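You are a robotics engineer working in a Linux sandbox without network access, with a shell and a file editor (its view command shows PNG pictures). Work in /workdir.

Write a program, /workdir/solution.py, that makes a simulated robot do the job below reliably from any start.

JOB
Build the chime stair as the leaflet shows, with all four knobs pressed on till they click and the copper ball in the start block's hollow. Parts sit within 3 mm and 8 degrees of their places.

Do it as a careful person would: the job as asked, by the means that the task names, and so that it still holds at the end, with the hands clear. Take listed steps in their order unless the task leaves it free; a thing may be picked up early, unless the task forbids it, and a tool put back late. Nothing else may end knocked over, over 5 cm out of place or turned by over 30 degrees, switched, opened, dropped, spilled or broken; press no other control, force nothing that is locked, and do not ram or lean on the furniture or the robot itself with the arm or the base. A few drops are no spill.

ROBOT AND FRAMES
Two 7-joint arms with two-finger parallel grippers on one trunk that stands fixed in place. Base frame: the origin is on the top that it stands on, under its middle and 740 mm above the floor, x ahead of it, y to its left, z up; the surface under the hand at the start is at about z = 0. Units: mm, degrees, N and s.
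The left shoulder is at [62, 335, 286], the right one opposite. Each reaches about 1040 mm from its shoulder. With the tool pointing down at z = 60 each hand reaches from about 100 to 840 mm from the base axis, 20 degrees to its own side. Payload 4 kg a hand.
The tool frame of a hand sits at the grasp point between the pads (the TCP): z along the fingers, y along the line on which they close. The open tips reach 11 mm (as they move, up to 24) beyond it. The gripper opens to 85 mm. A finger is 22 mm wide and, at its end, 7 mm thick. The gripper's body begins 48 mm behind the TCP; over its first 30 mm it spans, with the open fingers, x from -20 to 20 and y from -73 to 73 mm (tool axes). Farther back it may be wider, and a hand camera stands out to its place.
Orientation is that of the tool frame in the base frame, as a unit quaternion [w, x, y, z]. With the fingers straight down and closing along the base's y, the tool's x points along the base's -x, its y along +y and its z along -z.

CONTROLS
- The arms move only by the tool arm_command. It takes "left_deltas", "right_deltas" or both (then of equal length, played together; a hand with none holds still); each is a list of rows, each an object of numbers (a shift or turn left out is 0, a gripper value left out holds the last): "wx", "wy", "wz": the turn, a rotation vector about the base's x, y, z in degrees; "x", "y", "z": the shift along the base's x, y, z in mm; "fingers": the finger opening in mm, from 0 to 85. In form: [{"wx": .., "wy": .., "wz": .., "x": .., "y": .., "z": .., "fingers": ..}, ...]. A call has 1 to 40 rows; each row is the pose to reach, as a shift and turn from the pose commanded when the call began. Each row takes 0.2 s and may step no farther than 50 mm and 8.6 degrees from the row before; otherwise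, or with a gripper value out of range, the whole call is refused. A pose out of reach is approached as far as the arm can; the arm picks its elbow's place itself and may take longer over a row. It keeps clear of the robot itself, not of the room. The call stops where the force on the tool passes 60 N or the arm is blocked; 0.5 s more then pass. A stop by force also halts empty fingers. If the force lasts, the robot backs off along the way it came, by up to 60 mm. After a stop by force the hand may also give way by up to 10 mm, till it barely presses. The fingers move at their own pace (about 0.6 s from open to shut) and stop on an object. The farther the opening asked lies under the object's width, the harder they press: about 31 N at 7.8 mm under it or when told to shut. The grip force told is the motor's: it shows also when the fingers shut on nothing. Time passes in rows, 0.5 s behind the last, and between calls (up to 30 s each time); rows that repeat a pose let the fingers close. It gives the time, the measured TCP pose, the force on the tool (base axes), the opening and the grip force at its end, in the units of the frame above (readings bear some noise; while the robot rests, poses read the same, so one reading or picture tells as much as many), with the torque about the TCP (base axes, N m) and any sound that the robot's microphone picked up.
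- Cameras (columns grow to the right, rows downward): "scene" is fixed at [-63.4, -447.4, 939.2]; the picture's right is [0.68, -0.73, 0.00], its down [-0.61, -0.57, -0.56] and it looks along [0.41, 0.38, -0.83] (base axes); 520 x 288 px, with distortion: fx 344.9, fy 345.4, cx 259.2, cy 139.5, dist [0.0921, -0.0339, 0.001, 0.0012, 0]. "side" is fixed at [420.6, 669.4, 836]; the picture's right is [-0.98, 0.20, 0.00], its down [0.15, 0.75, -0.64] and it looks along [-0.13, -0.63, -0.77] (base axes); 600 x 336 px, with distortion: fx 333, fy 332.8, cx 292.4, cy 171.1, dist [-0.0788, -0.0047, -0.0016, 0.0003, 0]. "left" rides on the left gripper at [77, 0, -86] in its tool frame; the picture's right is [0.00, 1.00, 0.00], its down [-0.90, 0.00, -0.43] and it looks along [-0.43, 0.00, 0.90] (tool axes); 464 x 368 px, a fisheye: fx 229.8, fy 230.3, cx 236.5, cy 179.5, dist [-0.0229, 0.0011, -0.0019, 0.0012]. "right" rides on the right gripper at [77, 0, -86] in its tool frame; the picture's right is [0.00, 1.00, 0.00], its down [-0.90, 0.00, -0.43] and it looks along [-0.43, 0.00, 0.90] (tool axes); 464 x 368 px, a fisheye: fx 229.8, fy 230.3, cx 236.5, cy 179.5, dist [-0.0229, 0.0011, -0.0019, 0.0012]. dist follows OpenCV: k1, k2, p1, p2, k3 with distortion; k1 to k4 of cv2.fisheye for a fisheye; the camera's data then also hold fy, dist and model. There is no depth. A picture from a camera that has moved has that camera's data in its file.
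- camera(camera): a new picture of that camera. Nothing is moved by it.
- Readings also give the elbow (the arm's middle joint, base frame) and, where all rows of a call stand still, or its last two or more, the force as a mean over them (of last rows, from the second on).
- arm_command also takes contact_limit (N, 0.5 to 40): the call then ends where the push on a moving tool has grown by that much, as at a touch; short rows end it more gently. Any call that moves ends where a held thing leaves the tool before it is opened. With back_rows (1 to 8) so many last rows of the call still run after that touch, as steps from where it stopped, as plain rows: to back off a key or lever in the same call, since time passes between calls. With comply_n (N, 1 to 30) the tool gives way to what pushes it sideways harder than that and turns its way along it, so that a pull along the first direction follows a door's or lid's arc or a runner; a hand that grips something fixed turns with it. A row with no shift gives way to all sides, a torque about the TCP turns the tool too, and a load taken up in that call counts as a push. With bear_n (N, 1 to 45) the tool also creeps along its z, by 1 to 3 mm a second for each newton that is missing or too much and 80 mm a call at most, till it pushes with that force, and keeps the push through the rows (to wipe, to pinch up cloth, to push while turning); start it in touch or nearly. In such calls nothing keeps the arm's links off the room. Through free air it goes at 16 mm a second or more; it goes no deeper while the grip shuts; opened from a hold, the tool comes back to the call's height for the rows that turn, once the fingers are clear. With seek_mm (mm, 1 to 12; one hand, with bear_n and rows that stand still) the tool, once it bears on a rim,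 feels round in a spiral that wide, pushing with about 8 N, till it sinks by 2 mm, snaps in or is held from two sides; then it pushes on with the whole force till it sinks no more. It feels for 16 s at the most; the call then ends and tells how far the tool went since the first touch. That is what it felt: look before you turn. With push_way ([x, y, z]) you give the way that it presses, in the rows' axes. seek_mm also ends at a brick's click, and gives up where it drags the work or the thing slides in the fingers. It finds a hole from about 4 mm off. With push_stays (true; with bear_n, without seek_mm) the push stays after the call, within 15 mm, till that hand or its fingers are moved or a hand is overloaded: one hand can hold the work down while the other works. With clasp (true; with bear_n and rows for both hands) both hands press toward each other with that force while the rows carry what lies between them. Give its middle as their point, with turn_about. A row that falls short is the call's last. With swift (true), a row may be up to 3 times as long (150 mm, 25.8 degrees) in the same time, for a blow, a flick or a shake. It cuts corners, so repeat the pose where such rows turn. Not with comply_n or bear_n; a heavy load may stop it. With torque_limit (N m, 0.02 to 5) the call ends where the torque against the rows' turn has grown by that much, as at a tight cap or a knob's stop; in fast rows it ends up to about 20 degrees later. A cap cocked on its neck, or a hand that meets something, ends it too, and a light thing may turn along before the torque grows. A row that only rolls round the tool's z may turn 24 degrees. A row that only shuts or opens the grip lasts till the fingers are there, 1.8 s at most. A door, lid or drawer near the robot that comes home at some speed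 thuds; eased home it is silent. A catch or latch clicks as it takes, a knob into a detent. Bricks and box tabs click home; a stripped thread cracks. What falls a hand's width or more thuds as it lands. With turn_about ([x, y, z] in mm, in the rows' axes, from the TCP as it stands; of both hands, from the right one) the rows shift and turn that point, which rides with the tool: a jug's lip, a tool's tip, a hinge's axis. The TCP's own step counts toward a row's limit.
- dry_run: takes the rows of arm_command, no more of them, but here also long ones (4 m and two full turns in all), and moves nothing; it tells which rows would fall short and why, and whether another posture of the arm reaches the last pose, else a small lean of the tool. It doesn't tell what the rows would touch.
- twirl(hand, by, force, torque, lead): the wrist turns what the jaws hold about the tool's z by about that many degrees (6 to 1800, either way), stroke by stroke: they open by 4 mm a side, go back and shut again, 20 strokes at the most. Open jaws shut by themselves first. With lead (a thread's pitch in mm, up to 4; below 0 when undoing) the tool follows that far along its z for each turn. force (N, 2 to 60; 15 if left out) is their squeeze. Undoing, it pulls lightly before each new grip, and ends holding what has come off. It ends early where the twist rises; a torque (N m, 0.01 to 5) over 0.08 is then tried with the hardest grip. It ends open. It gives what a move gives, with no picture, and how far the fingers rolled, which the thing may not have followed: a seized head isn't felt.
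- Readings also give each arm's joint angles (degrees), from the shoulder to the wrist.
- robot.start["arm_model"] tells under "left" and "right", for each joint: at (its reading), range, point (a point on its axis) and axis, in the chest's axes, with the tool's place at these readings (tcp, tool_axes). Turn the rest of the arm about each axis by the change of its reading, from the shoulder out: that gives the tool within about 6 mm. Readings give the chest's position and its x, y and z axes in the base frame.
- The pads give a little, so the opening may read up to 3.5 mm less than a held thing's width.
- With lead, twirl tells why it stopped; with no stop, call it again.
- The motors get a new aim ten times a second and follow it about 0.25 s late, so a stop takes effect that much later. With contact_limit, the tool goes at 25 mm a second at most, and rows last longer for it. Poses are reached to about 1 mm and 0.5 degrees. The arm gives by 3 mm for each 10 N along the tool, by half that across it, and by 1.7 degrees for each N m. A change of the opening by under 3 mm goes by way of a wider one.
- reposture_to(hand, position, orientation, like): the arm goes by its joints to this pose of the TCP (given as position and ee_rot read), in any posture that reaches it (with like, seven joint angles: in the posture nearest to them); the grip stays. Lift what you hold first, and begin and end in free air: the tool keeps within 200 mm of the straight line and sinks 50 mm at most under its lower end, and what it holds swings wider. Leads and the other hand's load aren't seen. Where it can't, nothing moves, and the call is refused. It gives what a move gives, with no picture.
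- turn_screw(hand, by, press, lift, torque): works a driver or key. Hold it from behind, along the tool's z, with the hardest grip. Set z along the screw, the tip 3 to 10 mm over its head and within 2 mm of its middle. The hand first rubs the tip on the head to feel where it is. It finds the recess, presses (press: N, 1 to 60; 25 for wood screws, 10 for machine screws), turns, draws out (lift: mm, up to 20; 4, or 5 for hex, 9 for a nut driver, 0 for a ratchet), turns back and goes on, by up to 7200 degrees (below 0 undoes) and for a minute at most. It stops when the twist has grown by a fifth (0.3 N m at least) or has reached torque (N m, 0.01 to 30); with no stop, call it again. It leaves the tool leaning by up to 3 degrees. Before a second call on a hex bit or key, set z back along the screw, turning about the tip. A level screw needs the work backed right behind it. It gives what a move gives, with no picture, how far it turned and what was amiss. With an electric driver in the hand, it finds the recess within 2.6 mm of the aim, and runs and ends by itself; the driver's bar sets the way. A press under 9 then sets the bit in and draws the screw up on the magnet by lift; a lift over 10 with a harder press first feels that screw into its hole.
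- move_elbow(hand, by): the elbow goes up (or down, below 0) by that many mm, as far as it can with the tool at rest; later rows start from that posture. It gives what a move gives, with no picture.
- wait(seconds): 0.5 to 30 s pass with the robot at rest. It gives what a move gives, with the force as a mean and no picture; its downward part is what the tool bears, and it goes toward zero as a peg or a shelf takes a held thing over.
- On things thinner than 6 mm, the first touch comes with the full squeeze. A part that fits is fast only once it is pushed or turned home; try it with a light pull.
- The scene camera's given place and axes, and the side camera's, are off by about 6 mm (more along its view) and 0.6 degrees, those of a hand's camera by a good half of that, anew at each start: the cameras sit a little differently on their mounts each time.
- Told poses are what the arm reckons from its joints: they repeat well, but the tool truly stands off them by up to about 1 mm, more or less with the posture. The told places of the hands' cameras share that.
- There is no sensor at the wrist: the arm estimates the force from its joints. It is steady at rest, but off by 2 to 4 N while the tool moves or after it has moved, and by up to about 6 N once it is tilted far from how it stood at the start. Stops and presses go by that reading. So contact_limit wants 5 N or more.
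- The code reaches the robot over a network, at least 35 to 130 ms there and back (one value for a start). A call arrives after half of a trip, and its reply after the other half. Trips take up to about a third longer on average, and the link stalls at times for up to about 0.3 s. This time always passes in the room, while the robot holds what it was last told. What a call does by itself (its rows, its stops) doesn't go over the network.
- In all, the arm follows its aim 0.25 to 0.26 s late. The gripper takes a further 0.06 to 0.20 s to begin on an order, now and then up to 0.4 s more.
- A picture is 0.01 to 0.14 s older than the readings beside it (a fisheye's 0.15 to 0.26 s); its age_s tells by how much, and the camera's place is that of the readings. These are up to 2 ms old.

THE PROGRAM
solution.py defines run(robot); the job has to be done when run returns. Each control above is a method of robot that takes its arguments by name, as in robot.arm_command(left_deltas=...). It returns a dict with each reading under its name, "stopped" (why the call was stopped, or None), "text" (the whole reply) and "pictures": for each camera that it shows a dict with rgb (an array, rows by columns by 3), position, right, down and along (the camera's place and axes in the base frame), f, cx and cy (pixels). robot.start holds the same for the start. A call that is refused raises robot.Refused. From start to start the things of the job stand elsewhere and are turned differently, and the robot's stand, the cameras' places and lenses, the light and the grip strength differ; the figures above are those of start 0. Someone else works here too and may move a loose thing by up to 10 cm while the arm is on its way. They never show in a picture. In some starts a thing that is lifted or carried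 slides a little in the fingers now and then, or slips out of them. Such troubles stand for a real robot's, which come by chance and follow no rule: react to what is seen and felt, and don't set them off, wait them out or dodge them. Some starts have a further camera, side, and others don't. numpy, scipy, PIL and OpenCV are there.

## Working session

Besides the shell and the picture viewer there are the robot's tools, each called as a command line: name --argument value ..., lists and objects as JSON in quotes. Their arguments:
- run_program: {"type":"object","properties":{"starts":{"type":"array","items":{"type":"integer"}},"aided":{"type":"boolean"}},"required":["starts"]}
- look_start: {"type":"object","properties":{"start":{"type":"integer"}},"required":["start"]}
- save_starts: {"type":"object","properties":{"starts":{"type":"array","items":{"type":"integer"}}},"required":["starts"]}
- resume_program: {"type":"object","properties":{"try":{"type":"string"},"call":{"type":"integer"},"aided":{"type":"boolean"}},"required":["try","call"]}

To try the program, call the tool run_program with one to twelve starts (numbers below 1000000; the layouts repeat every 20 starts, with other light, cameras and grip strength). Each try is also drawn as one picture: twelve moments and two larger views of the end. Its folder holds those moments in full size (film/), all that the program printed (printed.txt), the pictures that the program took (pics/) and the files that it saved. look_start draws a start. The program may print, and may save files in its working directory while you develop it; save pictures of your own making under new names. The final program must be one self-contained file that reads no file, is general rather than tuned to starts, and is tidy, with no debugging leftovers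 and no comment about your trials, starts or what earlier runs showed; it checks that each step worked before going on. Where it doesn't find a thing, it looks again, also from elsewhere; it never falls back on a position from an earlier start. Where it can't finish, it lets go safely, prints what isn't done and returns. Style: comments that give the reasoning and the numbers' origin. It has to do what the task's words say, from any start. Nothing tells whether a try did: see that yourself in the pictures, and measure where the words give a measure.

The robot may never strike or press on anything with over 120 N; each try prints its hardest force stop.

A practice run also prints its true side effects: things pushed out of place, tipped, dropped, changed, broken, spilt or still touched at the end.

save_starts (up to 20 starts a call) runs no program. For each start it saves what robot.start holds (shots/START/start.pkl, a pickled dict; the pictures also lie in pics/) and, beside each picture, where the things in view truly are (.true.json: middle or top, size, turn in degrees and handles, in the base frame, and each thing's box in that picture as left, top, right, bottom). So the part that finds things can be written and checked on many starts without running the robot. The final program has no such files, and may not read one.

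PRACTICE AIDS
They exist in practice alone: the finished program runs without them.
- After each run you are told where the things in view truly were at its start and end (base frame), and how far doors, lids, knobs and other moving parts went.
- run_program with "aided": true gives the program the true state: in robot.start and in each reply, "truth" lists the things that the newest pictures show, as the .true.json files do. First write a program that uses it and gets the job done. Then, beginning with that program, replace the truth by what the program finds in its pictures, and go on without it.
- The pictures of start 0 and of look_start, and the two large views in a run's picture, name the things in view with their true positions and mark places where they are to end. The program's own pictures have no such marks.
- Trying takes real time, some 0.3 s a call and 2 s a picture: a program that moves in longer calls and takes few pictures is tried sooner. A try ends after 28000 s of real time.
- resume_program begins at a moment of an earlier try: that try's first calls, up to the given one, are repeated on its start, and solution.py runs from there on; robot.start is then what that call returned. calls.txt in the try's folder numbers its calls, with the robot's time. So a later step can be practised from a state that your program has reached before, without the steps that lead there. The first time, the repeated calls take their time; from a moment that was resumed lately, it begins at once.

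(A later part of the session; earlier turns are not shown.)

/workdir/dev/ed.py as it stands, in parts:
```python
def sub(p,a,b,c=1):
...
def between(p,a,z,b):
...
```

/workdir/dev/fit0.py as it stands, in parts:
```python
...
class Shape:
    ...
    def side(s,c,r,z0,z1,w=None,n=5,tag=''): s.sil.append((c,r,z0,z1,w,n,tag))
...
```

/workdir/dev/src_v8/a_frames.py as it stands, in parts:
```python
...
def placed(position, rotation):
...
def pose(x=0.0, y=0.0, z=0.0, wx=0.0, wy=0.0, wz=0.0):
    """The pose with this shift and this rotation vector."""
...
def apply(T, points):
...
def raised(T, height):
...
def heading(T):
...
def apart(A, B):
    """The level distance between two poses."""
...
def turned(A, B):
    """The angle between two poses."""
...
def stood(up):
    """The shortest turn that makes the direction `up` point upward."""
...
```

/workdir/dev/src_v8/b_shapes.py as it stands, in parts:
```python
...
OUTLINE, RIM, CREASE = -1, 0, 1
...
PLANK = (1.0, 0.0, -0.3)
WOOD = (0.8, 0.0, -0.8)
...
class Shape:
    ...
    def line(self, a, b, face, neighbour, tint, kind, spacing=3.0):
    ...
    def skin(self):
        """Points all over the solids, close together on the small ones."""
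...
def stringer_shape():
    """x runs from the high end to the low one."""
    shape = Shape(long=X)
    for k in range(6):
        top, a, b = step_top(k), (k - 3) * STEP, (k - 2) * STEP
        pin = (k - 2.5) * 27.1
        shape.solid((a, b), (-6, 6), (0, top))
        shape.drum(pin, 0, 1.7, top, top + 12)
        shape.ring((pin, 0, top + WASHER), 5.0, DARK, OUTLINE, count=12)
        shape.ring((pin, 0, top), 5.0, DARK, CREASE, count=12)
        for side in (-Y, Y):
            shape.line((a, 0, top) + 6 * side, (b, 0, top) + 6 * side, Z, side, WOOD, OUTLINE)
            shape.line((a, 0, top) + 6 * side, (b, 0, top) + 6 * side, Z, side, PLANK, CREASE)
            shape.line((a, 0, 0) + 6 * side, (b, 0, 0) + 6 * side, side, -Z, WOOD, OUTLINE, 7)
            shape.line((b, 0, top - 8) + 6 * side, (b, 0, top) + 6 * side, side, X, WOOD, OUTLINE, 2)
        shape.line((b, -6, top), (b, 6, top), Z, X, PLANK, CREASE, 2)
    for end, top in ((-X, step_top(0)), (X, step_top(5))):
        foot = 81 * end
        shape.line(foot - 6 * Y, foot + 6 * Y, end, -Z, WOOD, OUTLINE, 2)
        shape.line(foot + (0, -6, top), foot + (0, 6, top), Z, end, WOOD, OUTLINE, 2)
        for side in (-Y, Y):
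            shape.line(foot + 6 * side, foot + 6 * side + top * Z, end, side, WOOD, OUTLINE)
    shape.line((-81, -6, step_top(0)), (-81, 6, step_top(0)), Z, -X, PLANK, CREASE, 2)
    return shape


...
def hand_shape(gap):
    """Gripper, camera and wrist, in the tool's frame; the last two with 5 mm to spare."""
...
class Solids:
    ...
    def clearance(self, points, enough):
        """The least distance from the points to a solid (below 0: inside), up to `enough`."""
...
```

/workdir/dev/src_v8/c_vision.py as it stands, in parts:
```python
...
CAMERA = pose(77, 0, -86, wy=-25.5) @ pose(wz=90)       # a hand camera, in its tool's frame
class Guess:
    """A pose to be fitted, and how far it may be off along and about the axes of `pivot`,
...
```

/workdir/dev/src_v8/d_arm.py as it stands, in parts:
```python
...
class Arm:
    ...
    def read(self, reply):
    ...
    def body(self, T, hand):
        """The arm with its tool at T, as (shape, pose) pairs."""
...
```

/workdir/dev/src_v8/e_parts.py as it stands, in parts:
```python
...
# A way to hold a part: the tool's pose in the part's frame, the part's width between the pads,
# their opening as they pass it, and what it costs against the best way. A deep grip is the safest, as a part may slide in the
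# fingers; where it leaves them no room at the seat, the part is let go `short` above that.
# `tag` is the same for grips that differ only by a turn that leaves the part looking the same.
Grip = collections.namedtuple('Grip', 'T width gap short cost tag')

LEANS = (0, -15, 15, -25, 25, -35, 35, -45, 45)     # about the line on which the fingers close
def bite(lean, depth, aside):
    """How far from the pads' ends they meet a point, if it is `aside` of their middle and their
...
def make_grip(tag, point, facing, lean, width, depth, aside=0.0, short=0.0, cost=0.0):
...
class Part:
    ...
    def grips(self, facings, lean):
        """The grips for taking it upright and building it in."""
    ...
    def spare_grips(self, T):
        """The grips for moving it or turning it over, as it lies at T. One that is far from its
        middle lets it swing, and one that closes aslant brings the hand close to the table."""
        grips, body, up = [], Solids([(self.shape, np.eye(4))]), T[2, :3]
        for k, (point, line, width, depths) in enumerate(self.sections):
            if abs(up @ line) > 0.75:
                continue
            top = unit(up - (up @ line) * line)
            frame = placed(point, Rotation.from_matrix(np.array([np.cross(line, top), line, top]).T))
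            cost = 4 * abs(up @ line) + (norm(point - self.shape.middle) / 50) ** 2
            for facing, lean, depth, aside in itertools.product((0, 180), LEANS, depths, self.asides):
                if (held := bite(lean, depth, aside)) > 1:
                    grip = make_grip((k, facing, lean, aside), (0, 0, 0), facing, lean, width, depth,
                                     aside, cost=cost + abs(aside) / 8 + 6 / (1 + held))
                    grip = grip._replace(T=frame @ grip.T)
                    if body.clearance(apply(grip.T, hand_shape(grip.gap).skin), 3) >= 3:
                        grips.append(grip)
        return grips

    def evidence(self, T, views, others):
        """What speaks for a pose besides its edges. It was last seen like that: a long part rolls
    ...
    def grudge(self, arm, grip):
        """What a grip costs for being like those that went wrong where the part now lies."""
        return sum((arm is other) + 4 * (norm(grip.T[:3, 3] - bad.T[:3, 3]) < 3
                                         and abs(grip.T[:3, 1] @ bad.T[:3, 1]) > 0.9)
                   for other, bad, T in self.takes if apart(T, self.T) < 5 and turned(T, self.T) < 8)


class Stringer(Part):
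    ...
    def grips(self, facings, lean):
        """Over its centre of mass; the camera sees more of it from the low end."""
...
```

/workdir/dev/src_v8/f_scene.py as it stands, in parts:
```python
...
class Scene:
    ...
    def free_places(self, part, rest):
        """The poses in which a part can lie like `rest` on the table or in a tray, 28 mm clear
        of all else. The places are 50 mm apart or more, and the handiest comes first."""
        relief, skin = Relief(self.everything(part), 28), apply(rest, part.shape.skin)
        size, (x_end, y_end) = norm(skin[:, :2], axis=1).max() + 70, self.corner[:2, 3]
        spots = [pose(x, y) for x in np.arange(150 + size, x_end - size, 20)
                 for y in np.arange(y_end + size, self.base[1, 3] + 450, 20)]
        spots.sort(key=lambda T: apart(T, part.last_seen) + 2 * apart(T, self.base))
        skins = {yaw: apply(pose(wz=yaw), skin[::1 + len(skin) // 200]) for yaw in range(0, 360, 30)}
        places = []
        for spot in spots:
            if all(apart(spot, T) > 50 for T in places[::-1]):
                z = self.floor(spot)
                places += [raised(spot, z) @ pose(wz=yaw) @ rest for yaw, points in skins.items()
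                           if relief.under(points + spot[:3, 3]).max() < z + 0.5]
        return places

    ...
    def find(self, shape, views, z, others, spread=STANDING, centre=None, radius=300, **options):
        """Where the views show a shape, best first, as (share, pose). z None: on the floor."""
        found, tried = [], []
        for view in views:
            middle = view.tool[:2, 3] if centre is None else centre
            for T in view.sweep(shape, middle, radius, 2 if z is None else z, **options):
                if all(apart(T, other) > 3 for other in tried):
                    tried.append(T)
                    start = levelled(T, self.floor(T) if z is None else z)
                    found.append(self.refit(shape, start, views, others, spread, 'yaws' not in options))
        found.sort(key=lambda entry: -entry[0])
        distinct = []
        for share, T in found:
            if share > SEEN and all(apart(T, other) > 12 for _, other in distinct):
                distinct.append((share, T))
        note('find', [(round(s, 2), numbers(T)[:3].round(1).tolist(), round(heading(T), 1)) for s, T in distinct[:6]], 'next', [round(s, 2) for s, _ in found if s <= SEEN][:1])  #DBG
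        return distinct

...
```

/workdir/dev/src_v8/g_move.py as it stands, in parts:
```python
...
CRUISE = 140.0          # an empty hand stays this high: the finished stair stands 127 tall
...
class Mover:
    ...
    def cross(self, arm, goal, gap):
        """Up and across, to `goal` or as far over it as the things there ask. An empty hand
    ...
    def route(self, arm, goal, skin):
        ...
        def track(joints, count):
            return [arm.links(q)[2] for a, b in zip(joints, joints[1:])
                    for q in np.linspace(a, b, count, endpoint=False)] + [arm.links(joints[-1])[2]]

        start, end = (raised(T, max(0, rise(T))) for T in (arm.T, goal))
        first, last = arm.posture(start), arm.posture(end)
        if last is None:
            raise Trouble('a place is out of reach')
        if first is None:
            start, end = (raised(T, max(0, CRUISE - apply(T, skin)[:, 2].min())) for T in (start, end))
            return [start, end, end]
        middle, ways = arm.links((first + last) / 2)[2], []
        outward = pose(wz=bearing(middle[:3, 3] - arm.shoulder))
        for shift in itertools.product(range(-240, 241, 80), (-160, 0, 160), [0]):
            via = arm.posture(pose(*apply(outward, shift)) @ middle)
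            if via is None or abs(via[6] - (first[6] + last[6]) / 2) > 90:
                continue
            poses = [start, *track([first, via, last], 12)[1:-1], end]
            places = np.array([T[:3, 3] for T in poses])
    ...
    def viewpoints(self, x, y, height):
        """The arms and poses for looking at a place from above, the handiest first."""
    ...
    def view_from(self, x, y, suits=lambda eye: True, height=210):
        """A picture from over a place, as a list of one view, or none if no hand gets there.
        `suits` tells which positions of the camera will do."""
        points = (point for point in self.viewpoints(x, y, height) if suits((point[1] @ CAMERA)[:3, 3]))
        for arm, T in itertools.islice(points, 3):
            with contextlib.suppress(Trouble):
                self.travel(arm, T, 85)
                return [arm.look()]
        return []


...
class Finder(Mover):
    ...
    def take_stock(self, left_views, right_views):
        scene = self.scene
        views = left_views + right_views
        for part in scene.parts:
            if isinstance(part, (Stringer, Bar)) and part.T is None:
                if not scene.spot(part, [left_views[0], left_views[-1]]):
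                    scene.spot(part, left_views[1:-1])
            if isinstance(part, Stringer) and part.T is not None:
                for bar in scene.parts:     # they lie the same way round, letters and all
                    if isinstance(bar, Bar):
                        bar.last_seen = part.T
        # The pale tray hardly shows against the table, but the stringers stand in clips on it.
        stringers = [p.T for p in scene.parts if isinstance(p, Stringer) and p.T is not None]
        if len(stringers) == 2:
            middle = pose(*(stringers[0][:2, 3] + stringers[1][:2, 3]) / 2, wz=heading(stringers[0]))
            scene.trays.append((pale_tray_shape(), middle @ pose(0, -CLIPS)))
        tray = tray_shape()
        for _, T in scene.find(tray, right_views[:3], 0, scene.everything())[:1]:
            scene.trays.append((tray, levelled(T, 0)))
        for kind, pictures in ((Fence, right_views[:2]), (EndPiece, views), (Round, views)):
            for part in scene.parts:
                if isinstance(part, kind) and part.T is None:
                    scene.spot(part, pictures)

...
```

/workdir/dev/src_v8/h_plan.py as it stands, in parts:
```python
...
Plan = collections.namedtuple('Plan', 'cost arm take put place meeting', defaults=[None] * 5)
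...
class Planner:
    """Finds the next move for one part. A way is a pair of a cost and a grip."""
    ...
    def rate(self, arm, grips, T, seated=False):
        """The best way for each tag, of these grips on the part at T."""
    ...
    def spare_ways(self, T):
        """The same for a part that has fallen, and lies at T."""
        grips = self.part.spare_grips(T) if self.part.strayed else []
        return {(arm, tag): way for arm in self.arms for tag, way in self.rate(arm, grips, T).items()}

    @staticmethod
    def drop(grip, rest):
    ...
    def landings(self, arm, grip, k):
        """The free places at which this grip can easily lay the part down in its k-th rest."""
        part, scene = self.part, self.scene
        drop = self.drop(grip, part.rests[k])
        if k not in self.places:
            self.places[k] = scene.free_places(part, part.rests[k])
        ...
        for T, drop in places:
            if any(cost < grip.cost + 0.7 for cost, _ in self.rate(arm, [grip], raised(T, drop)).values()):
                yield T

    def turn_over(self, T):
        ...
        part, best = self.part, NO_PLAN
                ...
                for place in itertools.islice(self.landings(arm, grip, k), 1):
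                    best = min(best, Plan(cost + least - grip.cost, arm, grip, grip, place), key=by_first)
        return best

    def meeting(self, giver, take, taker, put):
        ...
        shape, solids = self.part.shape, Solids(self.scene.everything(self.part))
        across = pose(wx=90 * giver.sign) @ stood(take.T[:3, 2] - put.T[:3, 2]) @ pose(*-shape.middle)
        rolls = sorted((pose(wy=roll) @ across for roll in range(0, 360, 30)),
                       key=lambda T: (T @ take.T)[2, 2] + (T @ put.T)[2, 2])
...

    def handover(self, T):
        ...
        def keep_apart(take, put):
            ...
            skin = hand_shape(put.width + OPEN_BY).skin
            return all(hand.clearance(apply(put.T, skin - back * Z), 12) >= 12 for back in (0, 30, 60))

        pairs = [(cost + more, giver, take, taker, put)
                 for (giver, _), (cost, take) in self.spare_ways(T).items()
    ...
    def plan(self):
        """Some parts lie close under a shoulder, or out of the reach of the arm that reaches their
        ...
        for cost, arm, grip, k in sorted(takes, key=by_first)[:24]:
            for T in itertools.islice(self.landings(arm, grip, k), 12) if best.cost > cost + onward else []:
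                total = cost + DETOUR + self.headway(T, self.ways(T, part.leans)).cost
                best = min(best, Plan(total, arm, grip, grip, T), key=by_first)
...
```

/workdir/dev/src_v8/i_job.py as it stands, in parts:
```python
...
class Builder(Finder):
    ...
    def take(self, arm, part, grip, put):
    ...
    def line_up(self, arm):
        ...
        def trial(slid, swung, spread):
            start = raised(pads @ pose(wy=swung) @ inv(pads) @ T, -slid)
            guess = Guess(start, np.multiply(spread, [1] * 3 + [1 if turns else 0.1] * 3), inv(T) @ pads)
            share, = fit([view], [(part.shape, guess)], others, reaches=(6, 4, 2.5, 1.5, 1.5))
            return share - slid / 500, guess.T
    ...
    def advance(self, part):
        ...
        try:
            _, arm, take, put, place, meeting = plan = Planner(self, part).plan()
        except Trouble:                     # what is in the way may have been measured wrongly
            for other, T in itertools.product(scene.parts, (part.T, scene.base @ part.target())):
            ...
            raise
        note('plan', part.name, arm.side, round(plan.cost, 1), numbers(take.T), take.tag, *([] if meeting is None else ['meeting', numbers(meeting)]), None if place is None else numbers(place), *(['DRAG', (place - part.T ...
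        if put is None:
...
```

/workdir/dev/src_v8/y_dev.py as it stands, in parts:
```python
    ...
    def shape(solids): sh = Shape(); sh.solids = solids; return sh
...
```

```bash
cd /workdir; cat > /tmp/e1.py <<'EOF'
exec(open('/workdir/dev/ed.py').read())
sub('b_shapes.py','''            shape.line((a, 0, top) + 6 * side, (b, 0, top) + 6 * side, Z, side, WOOD, OUTLINE)
            shape.line((a, 0, top) + 6 * side, (b, 0, top) + 6 * side, Z, side, PLANK, CREASE)
            shape.line((a, 0, 0) + 6 * side, (b, 0, 0) + 6 * side, side, -Z, WOOD, OUTLINE, 7)
            shape.line((b, 0, top - 8) + 6 * side, (b, 0, top) + 6 * side, side, X, WOOD, OUTLINE, 2)
''','''            y = 6 * side[1]
            shape.line((a, y, top), (b, y, top), Z, side, WOOD, OUTLINE)
            shape.line((a, y, top), (b, y, top), Z, side, PLANK, CREASE)
            shape.line((a, y, 0), (b, y, 0), side, -Z, WOOD, OUTLINE, 7)
            shape.line((b, y, top - 8), (b, y, top), side, X, WOOD, OUTLINE, 2)
''')
sub('e_parts.py','''# their opening as they pass it, and what it costs against the best way. A deep grip is the safest, as a part may slide in the
# fingers; where it leaves them no room at the seat, the part is let go `short` above that.
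''','''# their opening as they pass it, and what it costs against the best way. A deep grip is the
# safest, as a part may slide in the fingers; where it leaves them no room at the seat, the part
# is let go `short` above that.
''')
between('e_parts.py','''            frame = placed(point, Rotation.from_matrix(np.array([np.cross(line, top)''','''        return grips

    def evidence''','''            axes = np.array([np.cross(line, top), line, top]).T
            frame = placed(point, Rotation.from_matrix(axes))
            cost = 4 * abs(up @ line) + (norm(point - self.shape.middle) / 50) ** 2
            for facing, lean, depth, aside in itertools.product(
                    (0, 180), LEANS, depths, self.asides):
                if (held := bite(lean, depth, aside)) > 1:
                    grip = make_grip((k, facing, lean, aside), (0, 0, 0), facing, lean, width,
                                     depth, aside, cost=cost + abs(aside) / 8 + 6 / (1 + held))
                    grip = grip._replace(T=frame @ grip.T)
                    if body.clearance(apply(grip.T, hand_shape(grip.gap).skin), 3) >= 3:
                        grips.append(grip)
''')
sub('e_parts.py','''        return sum((arm is other) + 4 * (norm(grip.T[:3, 3] - bad.T[:3, 3]) < 3
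                                         and abs(grip.T[:3, 1] @ bad.T[:3, 1]) > 0.9)
                   for other, bad, T in self.takes if apart(T, self.T) < 5 and turned(T, self.T) < 8)
''','''        def same(bad):
            return norm((grip.T - bad.T)[:3, 3]) < 3 and abs(grip.T[:3, 1] @ bad.T[:3, 1]) > 0.9

        return sum((arm is other) + 4 * same(bad) for other, bad, T in self.takes
                   if apart(T, self.T) < 5 and turned(T, self.T) < 8)
''')
sub('f_scene.py','''        skins = {yaw: apply(pose(wz=yaw), skin[::1 + len(skin) // 200]) for yaw in range(0, 360, 30)}
''','''        skin = skin[::1 + len(skin) // 200]
        skins = {yaw: apply(pose(wz=yaw), skin) for yaw in range(0, 360, 30)}
''')
sub('f_scene.py','''        found, tried = [], []
        for view in views:
''','''        found, tried, thorough = [], [], 'yaws' not in options
        for view in views:
''')
sub('f_scene.py',"spread, 'yaws' not in options))","spread, thorough))")
sub('g_move.py','''        if first is None:
            start, end = (raised(T, max(0, CRUISE - apply(T, skin)[:, 2].min())) for T in (start, end))
''','''        if first is None:                   # the arc can't be foretold, so go over everything
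            start, end = (raised(T, max(0, CRUISE - apply(T, skin)[:, 2].min()))
                          for T in (start, end))
''')
sub('g_move.py','''        points = (point for point in self.viewpoints(x, y, height) if suits((point[1] @ CAMERA)[:3, 3]))
''','''        points = ((arm, T) for arm, T in self.viewpoints(x, y, height)
                  if suits((T @ CAMERA)[:3, 3]))
''')
sub('g_move.py','''            middle = pose(*(stringers[0][:2, 3] + stringers[1][:2, 3]) / 2, wz=heading(stringers[0]))
''','''            middle = pose(*sum(stringers)[:2, 3] / 2, wz=heading(stringers[0]))
''')
sub('h_plan.py','''        return {(arm, tag): way for arm in self.arms for tag, way in self.rate(arm, grips, T).items()}
''','''        return {(arm, tag): way for arm in self.arms
                for tag, way in self.rate(arm, grips, T).items()}
''')
sub('h_plan.py','''            if any(cost < grip.cost + 0.7 for cost, _ in self.rate(arm, [grip], raised(T, drop)).values()):
''','''            ways = self.rate(arm, [grip], raised(T, drop)).values()
            if any(cost < grip.cost + 0.7 for cost, _ in ways):
''')
sub('h_plan.py','''                    best = min(best, Plan(cost + least - grip.cost, arm, grip, grip, place), key=by_first)
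''','''                    plan = Plan(cost + least - grip.cost, arm, grip, grip, place)
                    best = min(best, plan, key=by_first)
''')
sub('h_plan.py','''        across = pose(wx=90 * giver.sign) @ stood(take.T[:3, 2] - put.T[:3, 2]) @ pose(*-shape.middle)
''','''        across = pose(wx=90 * giver.sign) @ stood((take.T - put.T)[:3, 2]) @ pose(*-shape.middle)
''')
sub('h_plan.py','''            return all(hand.clearance(apply(put.T, skin - back * Z), 12) >= 12 for back in (0, 30, 60))
''','''            return all(hand.clearance(apply(put.T, skin - back * Z), 12) >= 12
                       for back in (0, 30, 60))
''')
sub('h_plan.py','''            for T in itertools.islice(self.landings(arm, grip, k), 12) if best.cost > cost + onward else []:
''','''            if best.cost <= cost + onward:
                break
            for T in itertools.islice(self.landings(arm, grip, k), 12):
''')
sub('i_job.py','''            guess = Guess(start, np.multiply(spread, [1] * 3 + [1 if turns else 0.1] * 3), inv(T) @ pads)
''','''            spread = np.multiply(spread, [1] * 3 + [1 if turns else 0.1] * 3)
            guess = Guess(start, spread, inv(T) @ pads)
''')
sub('i_job.py','''            _, arm, take, put, place, meeting = plan = Planner(self, part).plan()
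''','''            _, arm, take, put, place, meeting = Planner(self, part).plan()
''')
sub('i_job.py',"round(plan.cost, 1)","round(_, 1)")
EOF
python3 /tmp/e1.py; python3 dev/build.py final; python3 dev/lint.py | tail -4; cat /tmp/stock.txt; pgrep -af t_stock
```

```text
2398 lines
unused globals ['run']
unused methods ['run']
unused attrs set()
long []
016_start76 [] low: ['stringer 0.65', 'stringer 0.63'] trays 2 74s
11787 timeout 560 python3 dev/t_stock.py 016
```

```bash
cd /workdir; for r in 77:9 84:8; do run=016_start${r%:*}; k=${r#*:}; echo == $run $k; awk "/^===== $k /{f=1} /^===== $((k+1)) /{f=0} f" runs/$run/log.txt | grep -E '^(plan|sight|line_up|aligned|descended|inspect|stair|TROUBLE)' | cut -c1-200; done
```

```text
== 016_start77 9
plan end box right 4.3 [  4.01   0.    31.95 178.46  -0.   -23.49] (0, -15) None
sight end box 0.78 [-0.86  0.13 -0.02  0.01  0.05  0.05] [ 637.21 -360.14   -0.1     0.08   -0.    -82.82]
sight end box 0.67 [-0.   -0.3   0.46 -0.01  0.05  0.34] [ 636.91 -360.18    0.36    0.11    0.05  -82.48]
stair 0.77 [ 0.53 -0.52  0.23 -0.04  0.01  0.07]
line_up 0.71 load [ 0.67 -0.19 -0.09  0.07  0.1   0.03] off [ 0.1   0.32 55.86  0.17  0.07  0.04]
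stair 0.58 [ 0.41  0.11  0.22 -0.04  0.09 -0.05]
line_up 0.78 load [ 0.69 -0.21 -0.01  0.13  0.43  0.06] off [-0.91  0.16 11.9   0.23  0.3   0.1 ]
aligned [-0.06 -0.28  7.87 -0.05 -0.06 -0.29] end 0
descended [ 0.37 -0.6   6.17 -0.05 -0.06 -0.29]
stair 0.63 [ 0.67 -0.07  0.41 -0.04  0.08 -0.11]
line_up 0.77 load [ 0.58 -0.24 -0.13  0.1   0.26  0.05] off [-0.29 -0.33  5.82 -0.02 -0.32 -0.3 ]
aligned [-0.18  0.79  8.15 -0.56  0.01  0.2 ] end 0
descended [ 0.13  0.12  5.95 -0.2  -0.01  0.15]
stair 0.74 [-0.58 -0.02  0.15 -0.02  0.06  0.01]
line_up 0.76 load [ 0.61 -0.22 -0.1   0.08  0.27  0.07] off [ 0.81  0.22  6.19 -0.26 -0.2   0.2 ]
aligned [ 1.13  0.1   8.02 -0.06  0.29  0.26] end 0
descended [ 1.13 -0.06  6.32  0.05  0.32  0.24]
stair 0.75 [ 0.25 -0.04  0.32 -0.01  0.07  0.08]
line_up 0.76 load [ 0.59 -0.2  -0.13  0.09  0.27  0.06] off [ 0.89 -0.3   6.15  0.03  0.2   0.1 ]
aligned [-1.16  0.08  7.95 -0.07  0.28  0.16] end 0
descended [-2.03  0.22  0.06  0.04  0.31  0.15]
stair 0.77 [ 0.2   0.32  0.76 -0.03 -0.01 -0.03]
inspect end box 0.73 [-1.11 -0.02 -0.12  0.05  0.91  0.17]
== 016_start84 8
plan start block right 4.1 [ -2.93  -0.    76.95   0.   165.     0.  ] (0, -15) None
sight start block 0.74 [ 1.35 -1.36  0.21 -0.01 -0.05 -0.94] [ 251.3  -460.48    4.08   -0.02    0.06   58.53]
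sight start block 0.76 [-0.01 -0.02  0.18 -0.01 -0.06  0.06] [ 251.31 -460.5     4.26   -0.     -0.01   58.59]
stair 0.73 [-0.83 -0.51  0.9  -0.01  0.1   0.02]
line_up 0.83 load [ 0.19 -0.03  0.1   0.09 -0.13  0.1 ] off [ 0.39  0.6  96.01  0.06 -0.16 -0.21]
stair 0.67 [ 0.59  0.09 -0.25  0.01 -0.07  0.04]
line_up 0.72 load [ 0.17  0.03  0.16  0.04 -0.11  0.04] off [-0.54  0.08 13.78 -0.18  0.44  0.16]
aligned [ 0.12 -0.1   7.7   0.13  0.09  0.16] end 0
descended [ 0.15 -0.29  5.71  0.14 -0.08  0.08]
stair 0.47 [-1.12 -0.28  0.46  0.02 -0.07 -0.09]
stair elsewhere 0.11 [116.81 -90.62   0.14   0.01   0.   -20.94]
stair elsewhere 0.31 [  41.06  -12.95   -0.17   -0.01   -0.   -166.36]
stair elsewhere 0.07 [ 121.64 -114.05    0.33    0.01   -0.02  137.39]
stair elsewhere 0.24 [117.4  113.39  -0.31   0.01  -0.   -46.26]
line_up 0.75 load [ 0.21  0.    0.11  0.05 -0.25  0.03] off [ 1.25 -0.11  4.96  0.16  0.01  0.15]
aligned [ 0.17 -0.07  8.06  0.13  0.06  0.15] end 0
descended [ 0.18 -0.06  5.96  0.21 -0.02  0.16]
stair 0.49 [ 0.49 -0.14  0.22  0.02 -0.08 -0.03]
stair elsewhere 0.11 [114.84 -96.41   0.76   0.04  -0.01  64.52]
stair elsewhere 0.11 [ 121.36 -114.54    0.23    0.01   -0.02  135.36]
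stair elsewhere 0.26 [  42.06  -10.92    0.25   -0.02   -0.01 -168.57]
stair elsewhere 0.27 [ 94.86  -5.36   1.21   0.05   0.02 162.08]
line_up 0.78 load [ 0.19 -0.02  0.13  0.04 -0.15  0.1 ] off [-0.31  0.08  6.34  0.15 -0.08  0.23]
aligned [-0.6  -0.68  8.83 -0.62  0.14 -0.26] end 0
descended [-1.01 -0.49  6.53 -0.62  0.14 -0.26]
stair 0.47 [ 0.25  0.34 -0.    0.   -0.07  0.14]
stair elsewhere 0.11 [112.58 -95.32  -0.01  -0.    -0.   -25.06]
stair elsewhere 0.09 [ 117.31 -114.46    0.12    0.     -0.    137.67]
stair elsewhere 0.25 [71.86 23.24 -0.02  0.01  0.   -4.27]
stair elsewhere 0.17 [115.44 109.5   -0.73   0.    -0.01 -45.94]
line_up 0.77 load [ 0.21 -0.04  0.11  0.05 -0.16  0.09] off [-1.33 -0.46  6.73 -0.52  0.09 -0.4 ]
aligned [ 1.53  0.57  7.53  0.13 -0.03  0.11] end 0
descended [0.82 0.25 0.52 0.05 0.05 0.1 ]
stair 0.75 [-0.11  0.02  0.31  0.08  0.11 -0.09]
inspect start block 0.7 [ 0.29  0.1   0.09  0.   -0.14  0.12]
```

```bash
cd /workdir; cat dev/brief.py | head -40; python3 - <<'EOF'
import glob,re,collections
C=collections.defaultdict(list)
for f in sorted(glob.glob('/workdir/runs/01[3467]_*/log.txt')):
    t=open(f).read()
    for seg in t.split('===== ')[1:]:
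        k=int(seg.split()[0]); C[k].append(len(re.findall(r'^aligned',seg,re.M)))
for k in C: print(k,sorted(collections.Counter(C[k]).items()))
EOF
```

```text
import sys,re,glob
def n(s): return [float(x) for x in s.split()]
runs=[r.split('/')[-1] for a in sys.argv[1:] if a!='-q' for r in sorted(glob.glob('/workdir/runs/'+a+('*' if '_' not in a else '')),key=lambda r:int(r.split('start')[-1]))]
for run in runs:
    out=''
    for l in open(f'/workdir/runs/{run}/log.txt'):
        B=[x for x in re.findall(r'\[([-\d. e]+)\]',l)]; w=l.split()
        sh=lambda: (re.search(r' (-?\d\.\d+|0) ',l.strip()+' ') or [0,'?'])[1].lstrip('0')
        if l.startswith('====='): out+='\n'+w[1]+' '+w[2][:6]
        elif l.startswith('calibrated'): out+=' cal%.2f'%float(w[1])
        elif l.startswith('plan'): out+=' '+('L' if ' left ' in l else 'R')+('' if l.strip().endswith('None') else '(detour)')
        elif l.startswith('sight'): out+=' s'+sh()
        elif l.startswith('stair else'): out+=' E'+sh()
        elif l.startswith('stair'): out+=' w'+sh()
        elif l.startswith('line_up'):
            ld=n(B[0]); out+='/'+sh()+('<SLID %.1f,%.1f,%.1f r%.1f>'%(*ld[:3],ld[4]) if max(abs(x) for x in ld[:3])>1.5 or abs(ld[4])>2 else '')
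        elif l.startswith('aligned'): end=float(w[-1])
        elif l.startswith('descended'): o=n(B[0]); out+=' D%.1f'%(o[2]-end)
        elif l.startswith(('sought','pressed')): o=n(B[0]); out+=' %s%.1f'%(w[0][:4].upper(),o[2])
        elif l.startswith('felt'): out+=' F%.1f'%n(B[0])[2]
        elif l.startswith('inspect'): out+='/i'+sh()
        elif l.startswith('ball at'): out+=' ball'+sh()
        elif l.startswith('TROUBLE'): out+=' !'+l[8:].strip()[-30:]+'!'
        elif l.startswith('END'): out+=' END %.0f/%.0f'%(float(w[1]),float(w[2]))
        elif l.startswith('Traceback'): out+=' !TRACEBACK!'
        if 'left the tool' in l: out+=' <LEFT TOOL>'
        if re.search('heard',l): out+=' <'+l.split('heard:')[1].strip()[:14]+'>'
    L=out.split('\n')
    if '-q' in sys.argv: L=[l for i,l in enumerate(L) if i==0 or re.search(r'!|SLID|LEFT|thud| E\.|detour|D.*D[-\d]|END',l)]
    print(run,'\n   '.join(L))
0 [(1, 27), (2, 1)]
1 [(1, 25), (2, 2), (3, 1)]
2 [(0, 1), (1, 26), (3, 1)]
3 [(0, 3), (1, 25)]
8 [(1, 20), (2, 2), (4, 1)]
9 [(1, 21), (3, 1), (4, 1)]
11 [(1, 22), (2, 1)]
12 [(0, 1), (1, 21), (4, 1)]
13 [(1, 22)]
15 [(1, 20), (2, 1), (6, 1)]
4 [(1, 23)]
5 [(0, 1), (1, 22)]
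6 [(1, 22)]
7 [(1, 19), (2, 1), (3, 1), (13, 1)]
10 [(1, 21)]
14 [(1, 19), (2, 1)]
16 [(0, 2), (1, 18)]
```

```bash
cd /workdir; sleep 300; cat /tmp/stock.txt; python3 dev/build.py
```

```text
016_start76 [] low: ['stringer 0.65', 'stringer 0.63'] trays 2 74s
016_start77 [] low: [] trays 2 71s
016_start78 [] low: [] trays 2 66s
016_start79 ['WRONG knob 0.89 [ 172. -454.] d112'] low: [] trays 2 64s
016_start80 [] low: ['stringer 0.63'] trays 2 73s
016_start81 [] low: [] trays 2 77s
2497 lines
```

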